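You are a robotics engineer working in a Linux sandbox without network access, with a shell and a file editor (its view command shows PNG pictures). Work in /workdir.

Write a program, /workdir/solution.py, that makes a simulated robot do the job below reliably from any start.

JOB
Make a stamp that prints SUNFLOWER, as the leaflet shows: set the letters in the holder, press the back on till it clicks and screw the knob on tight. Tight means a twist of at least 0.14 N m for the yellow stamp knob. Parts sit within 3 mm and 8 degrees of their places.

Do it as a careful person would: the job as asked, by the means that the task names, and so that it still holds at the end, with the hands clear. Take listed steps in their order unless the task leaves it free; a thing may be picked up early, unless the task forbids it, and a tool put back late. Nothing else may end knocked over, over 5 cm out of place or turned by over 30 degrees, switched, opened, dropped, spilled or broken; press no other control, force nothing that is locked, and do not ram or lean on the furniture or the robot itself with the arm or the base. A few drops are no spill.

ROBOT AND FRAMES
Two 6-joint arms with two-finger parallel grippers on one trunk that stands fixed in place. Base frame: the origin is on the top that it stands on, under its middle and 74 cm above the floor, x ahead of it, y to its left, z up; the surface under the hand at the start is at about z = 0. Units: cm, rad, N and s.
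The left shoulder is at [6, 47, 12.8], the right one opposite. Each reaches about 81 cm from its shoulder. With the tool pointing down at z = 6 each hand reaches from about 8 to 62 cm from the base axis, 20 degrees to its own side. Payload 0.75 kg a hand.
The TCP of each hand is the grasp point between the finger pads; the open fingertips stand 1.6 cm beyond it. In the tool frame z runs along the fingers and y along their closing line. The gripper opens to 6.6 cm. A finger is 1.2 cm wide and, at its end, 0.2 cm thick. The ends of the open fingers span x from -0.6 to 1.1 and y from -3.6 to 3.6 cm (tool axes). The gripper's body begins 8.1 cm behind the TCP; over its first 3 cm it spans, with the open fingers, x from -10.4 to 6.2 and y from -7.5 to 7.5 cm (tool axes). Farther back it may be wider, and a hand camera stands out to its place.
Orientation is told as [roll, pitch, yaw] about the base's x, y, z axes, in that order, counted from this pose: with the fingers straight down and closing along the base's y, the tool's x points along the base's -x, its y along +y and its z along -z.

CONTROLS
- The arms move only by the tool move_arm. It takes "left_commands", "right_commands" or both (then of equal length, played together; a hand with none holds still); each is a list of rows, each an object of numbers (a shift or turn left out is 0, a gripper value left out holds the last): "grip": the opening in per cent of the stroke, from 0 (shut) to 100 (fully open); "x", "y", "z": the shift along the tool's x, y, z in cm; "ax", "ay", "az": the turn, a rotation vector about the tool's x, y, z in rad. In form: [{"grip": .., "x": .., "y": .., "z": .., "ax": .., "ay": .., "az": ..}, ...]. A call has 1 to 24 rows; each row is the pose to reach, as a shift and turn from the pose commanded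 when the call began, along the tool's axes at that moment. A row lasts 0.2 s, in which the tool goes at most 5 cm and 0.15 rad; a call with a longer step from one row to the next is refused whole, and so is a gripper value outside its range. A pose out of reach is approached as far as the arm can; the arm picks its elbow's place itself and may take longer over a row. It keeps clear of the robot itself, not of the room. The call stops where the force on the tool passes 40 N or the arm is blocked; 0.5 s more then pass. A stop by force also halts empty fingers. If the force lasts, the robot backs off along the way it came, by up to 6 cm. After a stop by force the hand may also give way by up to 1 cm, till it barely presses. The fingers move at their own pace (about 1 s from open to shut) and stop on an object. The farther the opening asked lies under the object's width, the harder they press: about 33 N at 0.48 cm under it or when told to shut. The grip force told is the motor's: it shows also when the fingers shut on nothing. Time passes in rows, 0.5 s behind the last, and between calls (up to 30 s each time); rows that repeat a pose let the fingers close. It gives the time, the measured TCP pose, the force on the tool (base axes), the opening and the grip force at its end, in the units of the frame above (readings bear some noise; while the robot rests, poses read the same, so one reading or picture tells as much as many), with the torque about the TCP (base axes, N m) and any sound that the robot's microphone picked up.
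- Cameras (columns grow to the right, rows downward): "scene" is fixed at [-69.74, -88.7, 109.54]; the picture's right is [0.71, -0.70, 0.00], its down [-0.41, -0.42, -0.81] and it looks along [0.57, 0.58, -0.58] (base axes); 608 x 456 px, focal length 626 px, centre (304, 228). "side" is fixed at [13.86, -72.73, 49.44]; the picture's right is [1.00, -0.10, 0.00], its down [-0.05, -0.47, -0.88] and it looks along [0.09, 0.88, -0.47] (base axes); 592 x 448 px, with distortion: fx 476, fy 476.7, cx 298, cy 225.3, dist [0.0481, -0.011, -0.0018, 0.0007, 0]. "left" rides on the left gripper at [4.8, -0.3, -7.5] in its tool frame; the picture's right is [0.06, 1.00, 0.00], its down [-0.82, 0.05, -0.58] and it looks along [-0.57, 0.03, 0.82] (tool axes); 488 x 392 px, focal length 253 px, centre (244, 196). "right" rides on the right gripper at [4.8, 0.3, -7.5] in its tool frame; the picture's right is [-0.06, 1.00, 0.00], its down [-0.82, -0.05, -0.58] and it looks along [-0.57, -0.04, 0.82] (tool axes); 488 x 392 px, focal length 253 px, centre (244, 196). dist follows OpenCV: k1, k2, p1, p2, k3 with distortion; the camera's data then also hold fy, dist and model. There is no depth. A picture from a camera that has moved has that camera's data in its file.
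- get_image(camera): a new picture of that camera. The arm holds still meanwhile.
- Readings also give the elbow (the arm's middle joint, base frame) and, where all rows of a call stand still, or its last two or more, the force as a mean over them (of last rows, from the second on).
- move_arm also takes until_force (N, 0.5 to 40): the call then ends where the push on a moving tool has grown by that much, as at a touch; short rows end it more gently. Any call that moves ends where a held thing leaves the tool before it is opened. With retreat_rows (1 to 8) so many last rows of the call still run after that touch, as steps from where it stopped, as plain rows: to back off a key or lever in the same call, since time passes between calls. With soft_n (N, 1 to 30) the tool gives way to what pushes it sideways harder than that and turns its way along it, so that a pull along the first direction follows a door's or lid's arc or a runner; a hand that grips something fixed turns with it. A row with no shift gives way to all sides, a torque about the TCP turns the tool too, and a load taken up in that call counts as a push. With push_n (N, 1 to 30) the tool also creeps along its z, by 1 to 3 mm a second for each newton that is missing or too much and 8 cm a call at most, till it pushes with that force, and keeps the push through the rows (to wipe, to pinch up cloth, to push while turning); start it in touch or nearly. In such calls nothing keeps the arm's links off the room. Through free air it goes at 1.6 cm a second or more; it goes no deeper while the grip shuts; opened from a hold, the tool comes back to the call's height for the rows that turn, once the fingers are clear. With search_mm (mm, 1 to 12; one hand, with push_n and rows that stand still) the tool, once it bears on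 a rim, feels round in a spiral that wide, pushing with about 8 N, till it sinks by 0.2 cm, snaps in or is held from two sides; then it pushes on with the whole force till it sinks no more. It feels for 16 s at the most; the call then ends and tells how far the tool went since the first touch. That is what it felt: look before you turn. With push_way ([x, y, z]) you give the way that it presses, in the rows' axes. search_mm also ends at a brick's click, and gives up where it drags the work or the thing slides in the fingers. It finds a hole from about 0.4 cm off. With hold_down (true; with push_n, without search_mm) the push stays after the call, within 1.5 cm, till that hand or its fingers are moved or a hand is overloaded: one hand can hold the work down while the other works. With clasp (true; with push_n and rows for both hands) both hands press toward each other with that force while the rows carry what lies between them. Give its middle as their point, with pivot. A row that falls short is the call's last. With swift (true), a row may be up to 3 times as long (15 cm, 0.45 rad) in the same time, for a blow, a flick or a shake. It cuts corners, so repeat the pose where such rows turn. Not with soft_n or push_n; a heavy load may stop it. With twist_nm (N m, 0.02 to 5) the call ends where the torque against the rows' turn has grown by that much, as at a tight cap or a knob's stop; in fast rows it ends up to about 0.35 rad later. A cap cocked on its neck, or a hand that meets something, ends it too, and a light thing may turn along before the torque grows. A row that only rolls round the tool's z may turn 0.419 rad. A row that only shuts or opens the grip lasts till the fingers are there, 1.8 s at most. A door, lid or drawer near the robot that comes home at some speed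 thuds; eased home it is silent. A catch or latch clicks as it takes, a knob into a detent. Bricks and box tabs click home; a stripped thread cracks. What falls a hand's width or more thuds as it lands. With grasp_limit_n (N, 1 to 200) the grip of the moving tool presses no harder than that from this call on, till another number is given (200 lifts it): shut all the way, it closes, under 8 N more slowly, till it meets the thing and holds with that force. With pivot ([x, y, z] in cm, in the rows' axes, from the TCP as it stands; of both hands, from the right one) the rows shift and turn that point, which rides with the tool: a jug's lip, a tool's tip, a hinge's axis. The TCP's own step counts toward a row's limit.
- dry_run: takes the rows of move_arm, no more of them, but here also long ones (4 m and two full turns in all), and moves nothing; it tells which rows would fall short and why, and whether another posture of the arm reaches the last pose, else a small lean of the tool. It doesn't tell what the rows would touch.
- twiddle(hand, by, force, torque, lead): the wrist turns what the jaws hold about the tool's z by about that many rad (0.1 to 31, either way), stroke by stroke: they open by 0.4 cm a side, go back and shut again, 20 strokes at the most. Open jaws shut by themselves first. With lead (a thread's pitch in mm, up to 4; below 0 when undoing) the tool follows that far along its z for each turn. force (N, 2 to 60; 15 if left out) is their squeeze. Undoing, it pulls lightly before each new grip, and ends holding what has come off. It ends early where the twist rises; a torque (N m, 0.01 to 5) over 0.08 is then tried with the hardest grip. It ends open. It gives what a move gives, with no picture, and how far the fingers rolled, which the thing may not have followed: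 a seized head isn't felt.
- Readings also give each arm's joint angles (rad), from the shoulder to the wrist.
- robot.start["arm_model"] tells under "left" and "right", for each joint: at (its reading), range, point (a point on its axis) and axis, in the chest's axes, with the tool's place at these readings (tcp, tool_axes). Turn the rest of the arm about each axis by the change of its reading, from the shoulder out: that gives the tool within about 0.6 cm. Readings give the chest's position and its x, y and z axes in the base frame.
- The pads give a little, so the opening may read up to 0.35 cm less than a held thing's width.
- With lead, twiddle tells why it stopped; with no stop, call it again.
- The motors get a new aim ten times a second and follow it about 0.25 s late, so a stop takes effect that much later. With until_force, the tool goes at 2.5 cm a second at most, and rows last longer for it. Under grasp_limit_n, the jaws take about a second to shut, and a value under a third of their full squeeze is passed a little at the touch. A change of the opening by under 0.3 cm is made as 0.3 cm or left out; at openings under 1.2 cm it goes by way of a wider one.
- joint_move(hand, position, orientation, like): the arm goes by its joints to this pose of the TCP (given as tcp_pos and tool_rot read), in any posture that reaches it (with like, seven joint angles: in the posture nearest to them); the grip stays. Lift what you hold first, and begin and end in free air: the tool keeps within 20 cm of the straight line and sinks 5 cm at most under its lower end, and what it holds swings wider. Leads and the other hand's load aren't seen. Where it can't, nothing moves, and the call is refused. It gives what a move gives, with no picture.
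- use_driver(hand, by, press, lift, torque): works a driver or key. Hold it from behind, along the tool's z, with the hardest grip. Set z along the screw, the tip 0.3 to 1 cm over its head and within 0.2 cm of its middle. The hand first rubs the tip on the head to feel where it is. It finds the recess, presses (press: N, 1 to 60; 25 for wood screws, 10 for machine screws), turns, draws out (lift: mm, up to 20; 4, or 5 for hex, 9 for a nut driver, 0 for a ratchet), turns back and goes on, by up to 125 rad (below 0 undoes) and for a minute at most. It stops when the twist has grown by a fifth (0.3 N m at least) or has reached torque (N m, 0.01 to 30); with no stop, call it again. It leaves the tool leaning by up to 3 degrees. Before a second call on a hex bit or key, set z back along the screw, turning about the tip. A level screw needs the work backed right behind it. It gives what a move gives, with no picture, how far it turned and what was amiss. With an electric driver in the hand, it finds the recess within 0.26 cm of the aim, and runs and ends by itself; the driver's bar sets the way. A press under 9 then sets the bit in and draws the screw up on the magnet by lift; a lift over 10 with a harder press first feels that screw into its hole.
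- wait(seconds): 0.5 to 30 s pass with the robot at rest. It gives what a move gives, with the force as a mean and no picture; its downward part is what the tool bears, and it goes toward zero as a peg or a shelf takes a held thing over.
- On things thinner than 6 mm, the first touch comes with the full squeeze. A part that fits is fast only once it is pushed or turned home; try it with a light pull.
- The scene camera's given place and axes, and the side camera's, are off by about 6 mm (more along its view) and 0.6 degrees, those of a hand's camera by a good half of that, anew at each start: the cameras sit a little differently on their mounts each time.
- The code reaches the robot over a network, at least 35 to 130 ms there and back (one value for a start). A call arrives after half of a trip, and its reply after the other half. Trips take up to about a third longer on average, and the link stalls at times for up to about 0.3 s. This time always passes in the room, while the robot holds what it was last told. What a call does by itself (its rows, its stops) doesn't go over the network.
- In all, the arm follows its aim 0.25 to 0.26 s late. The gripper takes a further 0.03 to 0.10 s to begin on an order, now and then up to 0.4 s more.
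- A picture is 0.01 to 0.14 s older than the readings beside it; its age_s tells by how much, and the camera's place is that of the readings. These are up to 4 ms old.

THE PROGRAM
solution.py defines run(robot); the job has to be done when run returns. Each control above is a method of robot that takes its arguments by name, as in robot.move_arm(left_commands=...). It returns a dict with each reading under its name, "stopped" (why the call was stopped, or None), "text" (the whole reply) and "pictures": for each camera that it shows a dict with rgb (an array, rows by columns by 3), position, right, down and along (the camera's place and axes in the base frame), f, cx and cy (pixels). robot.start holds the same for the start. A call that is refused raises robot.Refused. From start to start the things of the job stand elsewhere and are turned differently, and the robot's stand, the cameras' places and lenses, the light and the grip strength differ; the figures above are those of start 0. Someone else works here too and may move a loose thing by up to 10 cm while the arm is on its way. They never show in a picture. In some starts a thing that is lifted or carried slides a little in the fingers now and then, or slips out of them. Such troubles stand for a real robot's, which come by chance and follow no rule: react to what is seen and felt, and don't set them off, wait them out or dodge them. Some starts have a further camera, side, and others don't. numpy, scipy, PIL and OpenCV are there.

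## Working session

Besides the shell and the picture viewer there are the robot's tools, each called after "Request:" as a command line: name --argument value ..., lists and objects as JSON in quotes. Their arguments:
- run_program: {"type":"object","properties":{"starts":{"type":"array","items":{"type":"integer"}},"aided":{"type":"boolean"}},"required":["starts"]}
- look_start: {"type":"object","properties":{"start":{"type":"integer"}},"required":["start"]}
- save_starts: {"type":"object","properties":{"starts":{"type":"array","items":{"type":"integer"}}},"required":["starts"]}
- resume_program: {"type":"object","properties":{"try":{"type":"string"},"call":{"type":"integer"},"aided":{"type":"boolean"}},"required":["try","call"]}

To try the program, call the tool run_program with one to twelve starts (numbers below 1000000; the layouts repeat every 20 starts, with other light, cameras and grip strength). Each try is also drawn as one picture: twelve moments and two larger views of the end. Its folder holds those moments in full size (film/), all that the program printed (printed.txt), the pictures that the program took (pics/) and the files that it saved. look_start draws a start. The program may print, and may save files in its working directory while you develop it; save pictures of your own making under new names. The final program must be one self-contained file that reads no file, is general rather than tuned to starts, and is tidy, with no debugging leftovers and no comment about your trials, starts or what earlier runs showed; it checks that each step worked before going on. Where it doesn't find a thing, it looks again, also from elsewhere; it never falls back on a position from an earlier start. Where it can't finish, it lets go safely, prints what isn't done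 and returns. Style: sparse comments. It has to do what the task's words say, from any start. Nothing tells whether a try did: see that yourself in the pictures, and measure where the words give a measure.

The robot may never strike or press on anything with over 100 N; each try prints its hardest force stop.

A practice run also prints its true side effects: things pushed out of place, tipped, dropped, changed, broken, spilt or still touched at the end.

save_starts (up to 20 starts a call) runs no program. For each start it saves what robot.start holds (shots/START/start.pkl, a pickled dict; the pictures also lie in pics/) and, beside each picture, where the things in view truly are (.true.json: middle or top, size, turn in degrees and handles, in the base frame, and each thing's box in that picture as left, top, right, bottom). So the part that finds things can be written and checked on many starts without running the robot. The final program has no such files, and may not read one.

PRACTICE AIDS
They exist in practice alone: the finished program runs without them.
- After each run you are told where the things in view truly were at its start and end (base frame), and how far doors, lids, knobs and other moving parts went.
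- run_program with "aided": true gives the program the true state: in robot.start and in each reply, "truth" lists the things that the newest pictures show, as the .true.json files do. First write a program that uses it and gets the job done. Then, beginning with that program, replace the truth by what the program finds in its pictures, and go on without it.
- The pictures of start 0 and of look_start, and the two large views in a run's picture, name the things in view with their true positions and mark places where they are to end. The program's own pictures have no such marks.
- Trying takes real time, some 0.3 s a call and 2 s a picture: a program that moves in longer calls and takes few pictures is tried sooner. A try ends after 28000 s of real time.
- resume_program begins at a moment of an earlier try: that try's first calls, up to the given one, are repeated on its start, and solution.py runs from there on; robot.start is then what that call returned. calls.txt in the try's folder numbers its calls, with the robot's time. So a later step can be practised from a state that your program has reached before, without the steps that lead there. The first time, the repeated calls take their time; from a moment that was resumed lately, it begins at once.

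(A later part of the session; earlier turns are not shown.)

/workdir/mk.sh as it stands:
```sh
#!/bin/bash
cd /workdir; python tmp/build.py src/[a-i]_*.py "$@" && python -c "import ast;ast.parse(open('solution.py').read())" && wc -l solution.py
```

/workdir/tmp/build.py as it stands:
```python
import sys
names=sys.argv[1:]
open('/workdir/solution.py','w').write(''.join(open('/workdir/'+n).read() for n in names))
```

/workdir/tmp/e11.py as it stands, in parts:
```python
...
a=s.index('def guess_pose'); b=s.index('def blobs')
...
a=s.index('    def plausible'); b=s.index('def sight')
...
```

Request:
run_program --starts '[201,203,207,209,211,212,218,219,225,234]'

```text
start 201: the program ran to its end; ended at 709 s after 427 calls; force stops 0; side effects: none; picture: runs/031_start201/film.png
truly, at the start (base frame, cm): letter o peg middle [43.8, 3.4, 3.1], turned -107.0 degrees; letter f peg middle [38.4, 35.7, 3.1], turned 5.0 degrees; letter s peg middle [44.9, -16.6, 3.1], turned 125.0 degrees; letter w peg middle [37.5, -19.5, 3.1], turned 110.0 degrees; letter e peg middle [29.0, 17.1, 3.1], turned 127.0 degrees; letter r peg middle [21.6, 24.3, 3.1], turned 16.0 degrees; letter n peg middle [23.7, -21.1, 3.1], turned 0.0 degrees; letter l peg middle [28.9, -12.5, 3.1], turned 105.0 degrees; letter u peg middle [22.5, -5.7, 3.1], turned 59.0 degrees; stamp back middle [39.8, 14.8, 2.7], turned 87.0 degrees; yellow stamp knob middle [42.6, -10.1, 2.7], turned -76.0 degrees; letter y peg middle [33.5, -18.5, 3.3], turned -90.0 degrees; letter holder middle [29.0, 3.0, 4.1], turned -90.0 degrees; stamp board middle [36.5, 3.0, 1.4], turned -90.0 degrees; letter a peg middle [33.5, 24.5, 3.3], turned -90.0 degrees; letter d peg middle [26.5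, 29.0, 3.3], turned -90.0 degrees
truly, at the end (base frame, cm): letter o peg middle [29.0, 1.3, 3.4], turned -90.0 degrees; letter f peg middle [29.0, 4.8, 3.4], turned -90.0 degrees; letter s peg middle [29.0, 10.0, 3.4], turned 90.0 degrees; letter w peg middle [29.0, -0.5, 3.4], turned -91.0 degrees; letter e peg middle [29.0, -2.2, 3.4], turned -90.0 degrees; letter r peg middle [29.0, -4.0, 3.4], turned -90.0 degrees; letter n peg middle [29.0, 6.5, 3.4], turned 89.0 degrees; letter l peg middle [29.0, 3.0, 3.4], turned -90.0 degrees; letter u peg middle [29.0, 8.3, 3.4], turned -90.0 degrees; stamp back middle [29.0, 3.0, 6.6], turned 90.0 degrees; yellow stamp knob middle [29.0, 3.0, 8.5], turned 104.0 degrees; letter d peg middle [26.5, 29.0, 3.3], turned -90.0 degrees; letter a peg middle [33.5, 24.5, 3.3], turned -90.0 degrees; letter y peg middle [33.5, -18.5, 3.3], turned -90.0 degrees

start 203: the program ran to its end; ended at 724 s after 440 calls; force stops 0; side effects: none; picture: runs/031_start203/film.png
truly, at the start (base frame, cm): letter o peg middle [34.5, 12.7, 3.1], turned -47.0 degrees; letter f peg middle [32.8, 30.0, 3.1], turned 125.0 degrees; letter s peg middle [37.7, -15.5, 3.1], turned 18.0 degrees; letter w peg middle [31.5, -24.6, 3.1], turned -37.0 degrees; letter e peg middle [16.0, 10.6, 3.1], turned -160.0 degrees; letter r peg middle [16.8, 2.4, 3.1], turned -24.0 degrees; letter n peg middle [17.1, -2.1, 3.1], turned 38.0 degrees; letter l peg middle [25.6, -31.7, 3.1], turned 98.0 degrees; letter u peg middle [12.9, -10.9, 0.8], turned 88.0 degrees; stamp back middle [36.9, 5.0, 2.0], turned -16.0 degrees; yellow stamp knob middle [32.0, -11.3, 2.7], turned -180.0 degrees; letter a peg middle [28.5,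 19.5, 3.3], turned -90.0 degrees; letter y peg middle [28.5, -23.5, 3.3], turned -90.0 degrees; letter holder middle [24.0, -2.0, 4.1], turned -90.0 degrees; letter d peg middle [21.5, 24.0, 3.3], turned -90.0 degrees; stamp board middle [31.5, -2.0, 1.4], turned -90.0 degrees
truly, at the end (base frame, cm): letter o peg middle [24.0, -3.8, 3.4], turned -90.0 degrees; letter f peg middle [24.0, -0.3, 3.4], turned -90.0 degrees; letter s peg middle [24.0, 5.0, 3.4], turned 90.0 degrees; letter w peg middle [24.0, -5.5, 3.4], turned -91.0 degrees; letter e peg middle [24.0, -7.3, 3.4], turned -90.0 degrees; letter r peg middle [24.0, -9.0, 3.4], turned -91.0 degrees; letter n peg middle [24.0, 1.5, 3.4], turned 90.0 degrees; letter l peg middle [24.0, -2.0, 3.4], turned -90.0 degrees; letter u peg middle [24.0, 3.2, 3.4], turned -90.0 degrees; stamp back middle [24.0, -2.0, 6.6], turned -90.0 degrees; yellow stamp knob middle [24.0, -2.0, 8.5], turned 0.0 degrees; letter y peg middle [28.5, -23.5, 3.3], turned -90.0 degrees; letter d peg middle [21.5, 24.0, 3.3], turned -90.0 degrees; letter a peg middle [28.5, 19.5, 3.3], turned -90.0 degrees

start 207: the program ran to its end; ended at 675 s after 417 calls; force stops 0; side effects: none; picture: runs/031_start207/film.png
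truly, at the start (base frame, cm): letter o peg middle [45.1, 0.1, 3.1], turned -47.0 degrees; letter f peg middle [36.3, 36.4, 3.1], turned -106.0 degrees; letter s peg middle [34.1, 14.6, 3.1], turned -143.0 degrees; letter w peg middle [36.1, -28.8, 3.1], turned 115.0 degrees; letter e peg middle [26.0, -9.6, 3.1], turned -23.0 degrees; letter r peg middle [18.6, 2.5, 2.2], turned 179.0 degrees; letter n peg middle [24.0, -3.5, 3.1], turned 135.0 degrees; letter l peg middle [22.7, 0.6, 3.1], turned -87.0 degrees; letter u peg middle [21.7, -14.4, 3.1], turned 59.0 degrees; stamp back middle [43.7, 18.0, 2.0], turned 117.0 degrees; yellow stamp knob middle [45.9, -6.6, 2.7], turned -14.0 degrees; letter y peg middle [33.5, -18.5, 3.3], turned -90.0 degrees; letter holder middle [29.0, 3.0, 4.1], turned -90.0 degrees; letter a peg middle [33.5, 24.5, 3.3], turned -90.0 degrees; stamp board middle [36.5, 3.0, 1.4], turned -90.0 degrees; letter d peg middle [26.5, 29.0, 3.3], turned -90.0 degrees
truly, at the end (base frame, cm): letter o peg middle [29.0, 1.3, 3.4], turned -90.0 degrees; letter f peg middle [29.0, 4.8, 3.4], turned -90.0 degrees; letter s peg middle [29.0, 10.1, 3.4], turned 90.0 degrees; letter w peg middle [29.0, -0.4, 3.4], turned -90.0 degrees; letter e peg middle [29.0, -2.2, 3.4], turned -91.0 degrees; letter r peg middle [29.0, -4.0, 3.4], turned -91.0 degrees; letter n peg middle [29.0, 6.5, 3.4], turned 89.0 degrees; letter l peg middle [29.0, 3.0, 3.4], turned -90.0 degrees; letter u peg middle [29.0, 8.3, 3.4], turned -90.0 degrees; stamp back middle [29.0, 3.0, 6.6], turned 90.0 degrees; yellow stamp knob middle [29.0, 3.0, 8.5], turned 179.0 degrees; letter d peg middle [26.5, 29.0, 3.3], turned -90.0 degrees; letter a peg middle [33.5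, 24.5, 3.3], turned -90.0 degrees; letter y peg middle [33.5, -18.5, 3.3], turned -90.0 degrees

start 209: the program ran to its end; ended at 724 s after 415 calls; force stops 0; side effects: none; picture: runs/031_start209/film.png
truly, at the start (base frame, cm): letter o peg middle [31.7, 19.5, 3.1], turned 94.0 degrees; letter f peg middle [31.9, 30.3, 3.1], turned 82.0 degrees; letter s peg middle [34.0, -21.1, 3.1], turned -115.0 degrees; letter w peg middle [28.6, -31.4, 3.1], turned 165.0 degrees; letter e peg middle [11.7, -15.3, 2.2], turned 2.0 degrees; letter r peg middle [12.6, -3.0, 2.2], turned 81.0 degrees; letter n peg middle [19.3, -3.6, 3.1], turned -177.0 degrees; letter l peg middle [25.4, -27.7, 3.1], turned 148.0 degrees; letter u peg middle [17.7, 4.5, 3.1], turned -9.0 degrees; stamp back middle [37.8, -0.5, 2.0], turned 149.0 degrees; yellow stamp knob middle [35.5, -9.8, 2.7], turned -98.0 degrees; letter y peg middle [28.5, -23.5, 3.3], turned -90.0 degrees; letter holder middle [24.0, -2.0, 4.1], turned -90.0 degrees; stamp board middle [31.5, -2.0, 1.4], turned -90.0 degrees; letter a peg middle [28.5, 19.5, 3.3], turned -90.0 degrees; stamp leaflet middle [58.3, -2.0, 13.3], turned -90.0 degrees
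truly, at the end (base frame, cm): letter o peg middle [24.0, -3.7, 3.4], turned -90.0 degrees; letter f peg middle [24.0, -0.2, 3.4], turned -91.0 degrees; letter s peg middle [24.0, 5.0, 3.4], turned -90.0 degrees; letter w peg middle [24.0, -5.5, 3.4], turned -90.0 degrees; letter e peg middle [24.0, -7.3, 3.4], turned -90.0 degrees; letter r peg middle [24.0, -9.0, 3.4], turned -90.0 degrees; letter n peg middle [24.0, 1.5, 3.4], turned 90.0 degrees; letter l peg middle [24.0, -2.0, 3.4], turned -90.0 degrees; letter u peg middle [24.0, 3.3, 3.4], turned -90.0 degrees; stamp back middle [24.0, -2.0, 6.6], turned -90.0 degrees; yellow stamp knob middle [24.0, -2.0, 8.5], turned 65.0 degrees; letter y peg middle [28.5, -23.5, 3.3], turned -90.0 degrees; letter d peg middle [21.5, 24.0, 3.3], turned -90.0 degrees; letter a peg middle [28.5, 19.5, 3.3], turned -90.0 degrees

start 211: the program ran to its end; ended at 748 s after 427 calls; force stops 0; side effects: none; picture: runs/031_start211/film.png
truly, at the start (base frame, cm): letter o peg middle [47.0, 17.8, 3.1], turned -163.0 degrees; letter f peg middle [34.4, 37.0, 3.1], turned -172.0 degrees; letter s peg middle [37.6, 0.5, 3.1], turned -174.0 degrees; letter w peg middle [37.4, -29.8, 3.1], turned 112.0 degrees; letter e peg middle [30.7, 15.7, 3.1], turned -41.0 degrees; letter r peg middle [22.9, 25.7, 3.1], turned 47.0 degrees; letter n peg middle [19.2, -0.6, 2.2], turned -47.0 degrees; letter l peg middle [21.0, 9.6, 3.1], turned -166.0 degrees; letter u peg middle [28.9, -13.8, 3.1], turned -24.0 degrees; stamp back middle [37.5, 15.6, 2.0], turned 92.0 degrees; yellow stamp knob middle [45.6, 4.5, 2.7], turned 157.0 degrees; letter y peg middle [33.5, -18.5, 3.3], turned -90.0 degrees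; letter a peg middle [33.5, 24.5, 3.3], turned -90.0 degrees; letter holder middle [29.0, 3.0, 4.1], turned -90.0 degrees; letter d peg middle [26.5, 29.0, 3.3], turned -90.0 degrees; stamp board middle [36.5, 3.0, 1.4], turned -90.0 degrees
truly, at the end (base frame, cm): letter o peg middle [29.0, 1.2, 3.4], turned 90.0 degrees; letter f peg middle [29.0, 4.8, 3.4], turned -90.0 degrees; letter s peg middle [29.0, 10.0, 3.4], turned 90.0 degrees; letter w peg middle [29.0, -0.5, 3.4], turned -90.0 degrees; letter e peg middle [29.0, -2.3, 3.4], turned -90.0 degrees; letter r peg middle [29.0, -4.1, 3.4], turned -90.0 degrees; letter n peg middle [29.0, 6.5, 3.4], turned -90.0 degrees; letter l peg middle [29.0, 3.0, 3.4], turned -91.0 degrees; letter u peg middle [29.0, 8.3, 3.4], turned -90.0 degrees; stamp back middle [29.0, 3.0, 6.6], turned 90.0 degrees; yellow stamp knob middle [29.0, 3.0, 8.5], turned -73.0 degrees; letter d peg middle [26.5, 29.0, 3.3], turned -90.0 degrees; letter a peg middle [33.5, 24.5, 3.3], turned -90.0 degrees; letter y peg middle [33.5, -18.5, 3.3], turned -90.0 degrees

start 212: the program ran to its end; ended at 668 s after 385 calls; force stops 0; side effects: none; picture: runs/031_start212/film.png
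truly, at the start (base frame, cm): letter o peg middle [45.5, 13.9, 3.1], turned 107.0 degrees; letter f peg middle [37.8, 38.0, 3.1], turned -137.0 degrees; letter s peg middle [46.8, -17.2, 3.1], turned 78.0 degrees; letter w peg middle [36.2, -28.2, 3.1], turned -116.0 degrees; letter e peg middle [25.2, -2.2, 3.1], turned -180.0 degrees; letter r peg middle [22.5, 5.7, 3.1], turned -158.0 degrees; letter n peg middle [24.3, 16.6, 3.1], turned 10.0 degrees; letter l peg middle [19.1, -1.8, 2.2], turned 15.0 degrees; letter u peg middle [29.4, -15.8, 3.1], turned 34.0 degrees; stamp back middle [39.5, 7.0, 2.8], turned -90.0 degrees; yellow stamp knob middle [43.3, -9.1, 2.7], turned 67.0 degrees; letter y peg middle [33.5, -18.5, 3.3], turned -90.0 degrees; letter a peg middle [33.5, 24.5, 3.3], turned -90.0 degrees; letter holder middle [29.0, 3.0, 4.1], turned -90.0 degrees; stamp board middle [36.5, 3.0, 1.4], turned -90.0 degrees; letter d peg middle [26.5, 29.0, 3.3], turned -90.0 degrees
truly, at the end (base frame, cm): letter o peg middle [29.0, 1.3, 3.4], turned 91.0 degrees; letter f peg middle [29.0, 4.8, 3.4], turned -90.0 degrees; letter s peg middle [29.0, 10.1, 3.4], turned 90.0 degrees; letter w peg middle [29.0, -0.5, 3.4], turned -90.0 degrees; letter e peg middle [29.0, -2.2, 3.4], turned -90.0 degrees; letter r peg middle [29.0, -4.0, 3.4], turned -90.0 degrees; letter n peg middle [29.0, 6.5, 3.4], turned -90.0 degrees; letter l peg middle [29.0, 3.1, 3.4], turned -90.0 degrees; letter u peg middle [29.0, 8.3, 3.4], turned -90.0 degrees; stamp back middle [29.0, 3.1, 6.6], turned -90.0 degrees; yellow stamp knob middle [29.0, 3.1, 8.5], turned -148.0 degrees; letter d peg middle [26.5, 29.0, 3.3], turned -90.0 degrees; letter a peg middle [33.5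, 24.5, 3.3], turned -90.0 degrees; letter y peg middle [33.5, -18.5, 3.3], turned -90.0 degrees

start 218: the program ran to its end; ended at 728 s after 408 calls; force stops 0; side effects: none; picture: runs/031_start218/film.png
truly, at the start (base frame, cm): letter o peg middle [35.3, 12.4, 3.1], turned 4.0 degrees; letter f peg middle [35.8, 37.0, 3.1], turned -84.0 degrees; letter s peg middle [33.7, -1.3, 3.1], turned 116.0 degrees; letter w peg middle [37.5, -20.6, 3.1], turned -8.0 degrees; letter e peg middle [27.1, 16.2, 3.1], turned 21.0 degrees; letter r peg middle [23.5, 21.3, 3.1], turned -4.0 degrees; letter n peg middle [20.7, -15.6, 3.1], turned 116.0 degrees; letter l peg middle [16.7, -14.8, 2.2], turned -154.0 degrees; letter u peg middle [24.2, 1.4, 3.1], turned -123.0 degrees; stamp back middle [45.8, 20.4, 2.0], turned 87.0 degrees; yellow stamp knob middle [41.9, -1.9, 2.7], turned -42.0 degrees; letter a peg middle [33.5, 24.5, 3.3], turned -90.0 degrees; letter y peg middle [33.5, -18.5, 3.3], turned -90.0 degrees; letter holder middle [29.0, 3.0, 4.1], turned -90.0 degrees; letter d peg middle [26.5, 29.0, 3.3], turned -90.0 degrees; stamp board middle [36.5, 3.0, 1.4], turned -90.0 degrees
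truly, at the end (base frame, cm): letter o peg middle [29.0, 1.3, 3.4], turned -91.0 degrees; letter f peg middle [29.0, 4.8, 3.4], turned -91.0 degrees; letter s peg middle [29.0, 10.1, 3.4], turned 90.0 degrees; letter w peg middle [29.0, -0.5, 3.4], turned -91.0 degrees; letter e peg middle [29.0, -2.2, 3.4], turned -91.0 degrees; letter r peg middle [29.0, -4.0, 3.4], turned -90.0 degrees; letter n peg middle [29.0, 6.6, 3.4], turned 90.0 degrees; letter l peg middle [29.0, 3.0, 3.4], turned -90.0 degrees; letter u peg middle [29.0, 8.3, 3.4], turned -90.0 degrees; stamp back middle [29.0, 3.1, 6.6], turned 90.0 degrees; yellow stamp knob middle [29.0, 3.1, 8.5], turned 82.0 degrees; letter d peg middle [26.5, 29.0, 3.3], turned -90.0 degrees; letter a peg middle [33.5, 24.5, 3.3], turned -90.0 degrees; letter y peg middle [33.5, -18.5, 3.3], turned -90.0 degrees

start 219: the program ran to its end; ended at 776 s after 445 calls; force stops 0; side effects: none; picture: runs/031_start219/film.png
truly, at the start (base frame, cm): letter o peg middle [36.5, -2.5, 3.1], turned 53.0 degrees; letter f peg middle [38.5, 41.3, 3.1], turned -121.0 degrees; letter s peg middle [33.4, 21.3, 3.1], turned -8.0 degrees; letter w peg middle [33.3, -21.6, 3.1], turned -60.0 degrees; letter e peg middle [23.1, 25.0, 3.1], turned -136.0 degrees; letter r peg middle [22.7, 19.1, 3.1], turned -156.0 degrees; letter n peg middle [16.7, -7.5, 2.2], turned 81.0 degrees; letter l peg middle [21.9, -5.6, 3.1], turned -90.0 degrees; letter u peg middle [27.9, -18.6, 3.1], turned 80.0 degrees; stamp back middle [43.6, 15.1, 2.0], turned -95.0 degrees; yellow stamp knob middle [44.9, -2.0, 2.7], turned -163.0 degrees; letter y peg middle [33.5, -8.5, 3.3], turned -90.0 degrees; letter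 holder middle [29.0, 13.0, 4.1], turned -90.0 degrees; letter a peg middle [33.5, 34.5, 3.3], turned -90.0 degrees; stamp board middle [36.5, 13.0, 1.4], turned -90.0 degrees; letter d peg middle [26.5, 39.0, 3.3], turned -90.0 degrees
truly, at the end (base frame, cm): letter o peg middle [29.0, 11.2, 3.4], turned 90.0 degrees; letter f peg middle [29.0, 14.7, 3.4], turned -90.0 degrees; letter s peg middle [29.0, 20.0, 3.4], turned -90.0 degrees; letter w peg middle [29.0, 9.4, 3.4], turned -90.0 degrees; letter e peg middle [29.0, 7.7, 3.4], turned -90.0 degrees; letter r peg middle [29.0, 5.9, 3.4], turned -90.0 degrees; letter n peg middle [29.0, 16.4, 3.4], turned -90.0 degrees; letter l peg middle [29.0, 12.9, 3.4], turned -90.0 degrees; letter u peg middle [29.0, 18.2, 3.4], turned -90.0 degrees; stamp back middle [29.0, 13.0, 6.6], turned -90.0 degrees; yellow stamp knob middle [29.0, 13.0, 8.5], turned 40.0 degrees; letter d peg middle [26.5, 39.0, 3.3], turned -90.0 degrees; letter a peg middle [33.5, 34.5, 3.3], turned -90.0 degrees

start 225: the program ran to its end; ended at 842 s after 457 calls; force stops 0; side effects: none; picture: runs/031_start225/film.png
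truly, at the start (base frame, cm): letter o peg middle [30.7, 8.5, 3.1], turned 119.0 degrees; letter f peg middle [28.5, 29.0, 3.3], turned -90.0 degrees; letter s peg middle [28.9, -7.9, 3.1], turned 146.0 degrees; letter w peg middle [33.0, -30.0, 3.1], turned -59.0 degrees; letter e peg middle [11.2, 9.6, 0.8], turned 81.0 degrees; letter r peg middle [18.4, 1.8, 3.1], turned 35.0 degrees; letter n peg middle [13.5, -16.4, 0.8], turned -49.0 degrees; letter l peg middle [12.7, -5.8, 2.2], turned 38.0 degrees; letter u peg middle [16.1, -5.2, 3.1], turned -144.0 degrees; stamp back middle [36.5, 23.5, 2.0], turned 65.0 degrees; yellow stamp knob middle [42.9, -3.6, 2.7], turned -99.0 degrees; letter y peg middle [28.5, -18.5, 3.3], turned -90.0 degrees; letter a peg middle [28.5, 24.5, 3.3], turned -90.0 degrees; letter holder middle [24.0, 3.0, 4.1], turned -90.0 degrees; stamp board middle [31.5, 3.0, 1.4], turned -90.0 degrees; letter d peg middle [21.5, 29.0, 3.3], turned -90.0 degrees
truly, at the end (base frame, cm): letter o peg middle [24.0, 1.2, 3.4], turned 89.0 degrees; letter f peg middle [24.0, 4.7, 3.4], turned -90.0 degrees; letter s peg middle [24.0, 10.0, 3.4], turned 90.0 degrees; letter w peg middle [24.0, -0.6, 3.4], turned -90.0 degrees; letter e peg middle [24.0, -2.3, 3.4], turned -90.0 degrees; letter r peg middle [24.0, -4.1, 3.4], turned -90.0 degrees; letter n peg middle [24.0, 6.5, 3.4], turned 88.0 degrees; letter l peg middle [24.0, 3.0, 3.4], turned -89.0 degrees; letter u peg middle [24.0, 8.2, 3.4], turned -90.0 degrees; stamp back middle [24.0, 3.0, 6.6], turned 90.0 degrees; yellow stamp knob middle [24.0, 3.0, 8.5], turned 73.0 degrees; letter d peg middle [21.5, 29.0, 3.3], turned -90.0 degrees; letter a peg middle [28.5, 24.5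, 3.3], turned -90.0 degrees; letter y peg middle [28.5, -18.5, 3.3], turned -90.0 degrees

start 234: the program ran to its end; ended at 806 s after 480 calls; force stops 0; side effects: none; picture: runs/031_start234/film.png
truly, at the start (base frame, cm): letter o peg middle [38.1, -3.5, 3.1], turned 6.0 degrees; letter f peg middle [34.4, 32.2, 3.1], turned 135.0 degrees; letter s peg middle [44.7, -3.0, 3.1], turned -11.0 degrees; letter w peg middle [36.6, -28.4, 3.1], turned 82.0 degrees; letter e peg middle [26.2, 16.0, 3.1], turned -170.0 degrees; letter r peg middle [23.1, -3.1, 3.1], turned -115.0 degrees; letter n peg middle [17.1, 9.6, 0.8], turned -128.0 degrees; letter l peg middle [18.2, -3.6, 2.2], turned -163.0 degrees; letter u peg middle [14.7, 4.1, 0.8], turned -124.0 degrees; stamp back middle [43.4, 9.8, 2.0], turned 40.0 degrees; yellow stamp knob middle [36.0, -14.1, 2.7], turned -137.0 degrees; letter y peg middle [33.5, -18.5, 3.3], turned -90.0 degrees; letter a peg middle [33.5, 24.5, 3.3], turned -90.0 degrees; letter d peg middle [26.5, 29.0, 3.3], turned -90.0 degrees; letter holder middle [29.0, 3.0, 4.1], turned -90.0 degrees; stamp board middle [36.5, 3.0, 1.4], turned -90.0 degrees
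truly, at the end (base frame, cm): letter o peg middle [29.0, 1.3, 3.4], turned 90.0 degrees; letter f peg middle [29.0, 4.8, 3.4], turned -90.0 degrees; letter s peg middle [29.0, 10.1, 3.4], turned 90.0 degrees; letter e peg middle [29.0, -2.2, 3.4], turned -90.0 degrees; letter r peg middle [29.0, -4.0, 3.4], turned -90.0 degrees; letter n peg middle [29.0, 6.5, 3.4], turned 90.0 degrees; letter l peg middle [29.0, 3.0, 3.4], turned -91.0 degrees; letter u peg middle [29.0, 8.3, 3.4], turned -90.0 degrees; stamp back middle [29.0, 3.0, 6.6], turned -90.0 degrees; yellow stamp knob middle [29.0, 3.0, 8.5], turned 176.0 degrees; letter d peg middle [26.5, 29.0, 3.3], turned -90.0 degrees; letter a peg middle [33.5, 24.5, 3.3], turned -90.0 degrees; letter y peg middle [33.5, -18.5, 3.3], turned -90.0 degrees
```

```bash
cd /workdir; tail -n 3 runs/031*/printed.txt | grep -v '^$' | cut -c1-170; grep -il "crack" runs/0[23]*/texts.txt; grep -h "roll\|tighten" runs/030_start122/log.txt | cut -c1-150 | tail -22; ls runs/031_start234/ runs/031_start234/film; ls runs/031_start234/pics | tail -3
```

```text
==> runs/031_start201/printed.txt <==
==> runs/031_start203/printed.txt <==
==> runs/031_start207/printed.txt <==
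==> runs/031_start209/printed.txt <==
==> runs/031_start211/printed.txt <==
==> runs/031_start212/printed.txt <==
==> runs/031_start218/printed.txt <==
==> runs/031_start219/printed.txt <==
==> runs/031_start225/printed.txt <==
==> runs/031_start234/printed.txt <==
 640.6 c400    roll 5.61 1.14 [0.2, 0.6, 3.0, 0.04, 0.01, -0.17] 3.02 [-7.36, 0.01, 9.74]
 644.1 c402    roll -3.93 -2.79 [-0.8, 1.0, -0.6, 0.04, -0.03, 0.03] 4.32 [-7.36, -0.08, 9.7]
 647.9 c407 >> tighten
 649.8 c409    roll 0.04 -2.8 [-0.4, 0.6, 5.0, 0.13, 0.02, 0.16] 3.02 [-7.45, 0.02, 10.06]
 650.6 c410    roll 0.02 -2.78 [-0.1, 0.8, 4.8, 0.12, -0.01, 0.16] 3.02 [-7.45, 0.02, 10.06]
 651.4 c411    roll 0.02 -2.77 [-0.4, 0.5, 5.0, 0.11, -0.01, 0.19] 3.02 [-7.45, 0.02, 10.06]
 652.1 c412    roll 0.02 -2.75 [0.0, 1.3, 5.6, 0.09, -0.03, 0.22] 3.02 [-7.43, 0.02, 10.06]
 652.9 c413    roll 0.02 -2.74 [-0.6, 0.5, 5.4, 0.12, 0.0, 0.23] 3.02 [-7.44, 0.01, 10.06]
 653.7 c414    roll 0.02 -2.72 [-0.4, -1.8, 8.4, 0.17, -0.01, 0.23] 3.02 [-7.43, 0.0, 10.06]
 654.4 c415    roll 0.02 -2.7 [0.0, -1.7, 5.9, 0.12, -0.04, 0.2] 3.02 [-7.42, 0.01, 10.06]
 655.2 c416    roll 0.02 -2.69 [-1.4, 1.4, 0.2, -0.16, -0.18, 0.24] 3.02 [-7.43, 0.03, 10.07]
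 656.0 c417    roll 0.02 -2.68 [-1.7, -0.5, 2.6, 0.0, 0.05, 0.24] 3.02 [-7.42, 0.05, 10.07]
 656.7 c418    roll 0.02 -2.66 [-1.4, 0.6, 3.5, 0.05, -0.06, 0.25] 3.02 [-7.42, 0.04, 10.07]
 657.5 c419    roll 0.02 -2.65 [-1.7, 0.6, 2.7, -0.02, 0.09, 0.29] 3.02 [-7.42, 0.04, 10.07]
 658.3 c420    roll 0.02 -2.64 [-2.0, 1.3, 3.7, 0.01, 0.05, 0.28] 3.02 [-7.42, 0.04, 10.07]
 659.1 c421    roll 0.02 -2.62 [-0.8, 0.2, 4.8, 0.0, 0.1, 0.3] 3.02 [-7.43, 0.04, 10.07]
 659.9 c422    roll 0.02 -2.61 [-0.5, -1.9, 4.8, 0.04, 0.09, 0.29] 3.02 [-7.43, 0.04, 10.06]
 660.6 c423    roll 0.02 -2.59 [-0.1, -2.4, 5.8, 0.08, 0.05, 0.27] 3.02 [-7.43, 0.04, 10.06]
 661.4 c424    roll 0.02 -2.58 [-0.3, -1.4, 6.1, 0.09, 0.06, 0.27] 3.02 [-7.43, 0.04, 10.06]
 662.2 c425    roll 0.02 -2.56 [-0.6, -1.8, 5.3, 0.11, -0.07, 0.23] 3.02 [-7.44, 0.05, 10.05]
 663.0 c426    roll 0.02 -2.55 [-1.5, 1.3, 3.8, 0.0, 0.05, 0.26] 3.02 [-7.44, 0.05, 10.05]
 663.7 c427    roll 0.02 -2.54 [-1.2, 0.6, 3.7, 0.05, 0.07, 0.42] 3.02 [-7.45, 0.05, 10.05]
runs/031_start234/:
calls.txt
film
film.png
pics
printed.txt
solution.py

runs/031_start234/film:
00_0s.png
01_27s.png
02_71s.png
03_112s.png
04_146s.png
05_189s.png
06_263s.png
07_329s.png
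08_412s.png
09_510s.png
10_706s.png
11_806s.png
510_left.png
526_left.json
526_left.png
```

```bash
cd /workdir; python - <<'EOF'
import glob,cv2,numpy as np
f=sorted(glob.glob('runs/031_start234/pics/*.png')); f=[x for x in f if 'left' in x or 'right' in x]
sel=f[-34:-16:2]
ims=[cv2.imread(x)[:300][::-1,::-1].copy() for x in sel]
for im,x in zip(ims,sel): cv2.putText(im,x[-13:],(5,15),0,.5,(0,0,255),1)
cv2.imwrite('tmp/a.png',np.vstack([np.hstack(ims[i:i+3]) for i in (0,3,6)]))
EOF
```

```text
(no output)
```

View /workdir/tmp/a.png

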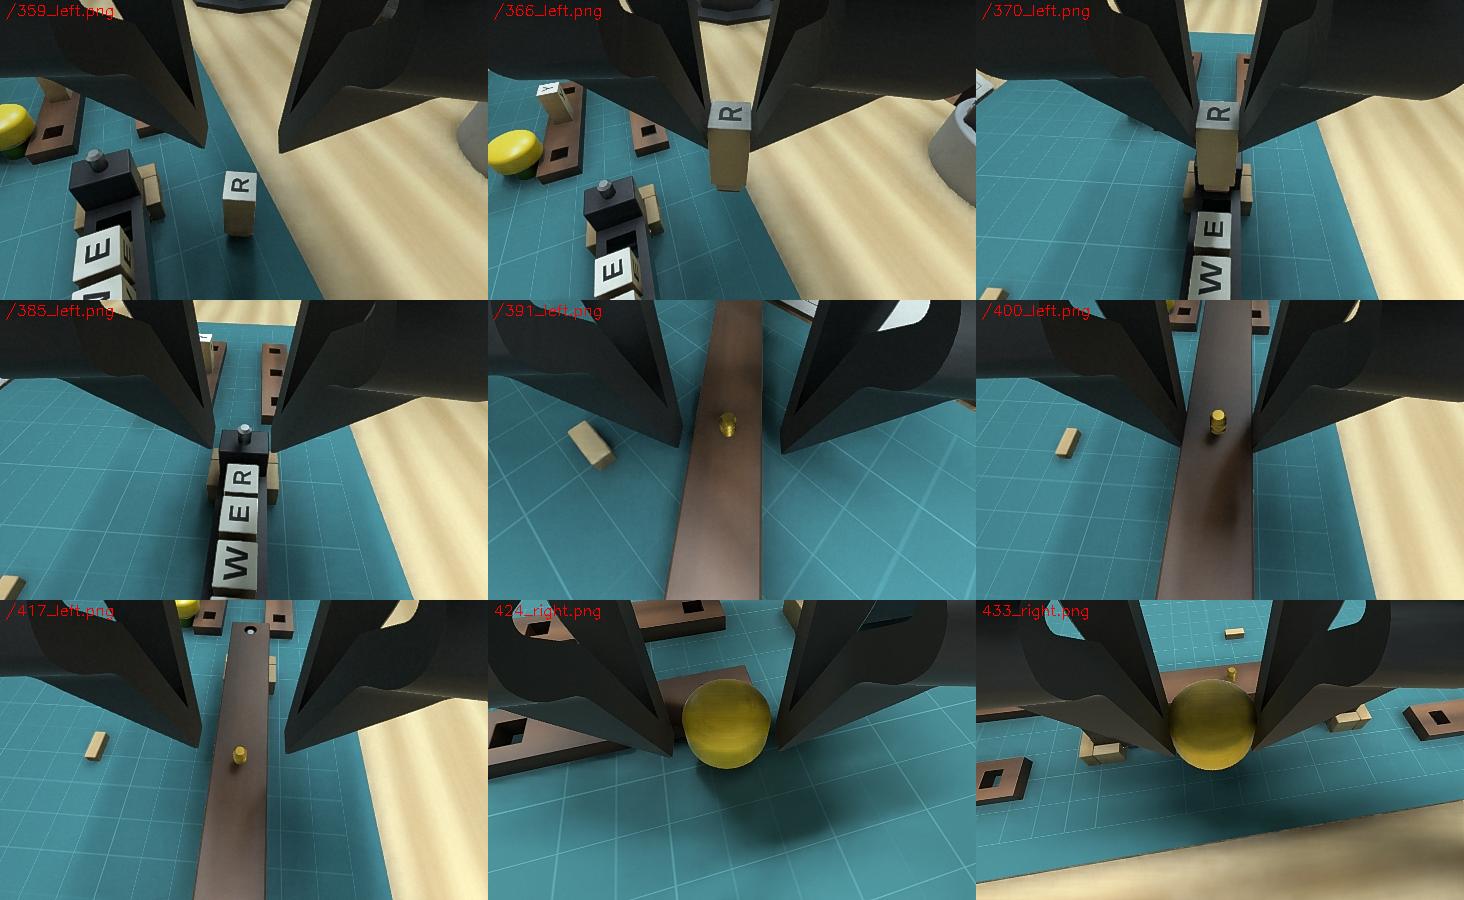

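```bash
cd /workdir; cp solution.py old/sol_good_031.py; ./mk.sh tmp/hook.py tmp/drop.py
```

```text
2216 solution.py
```

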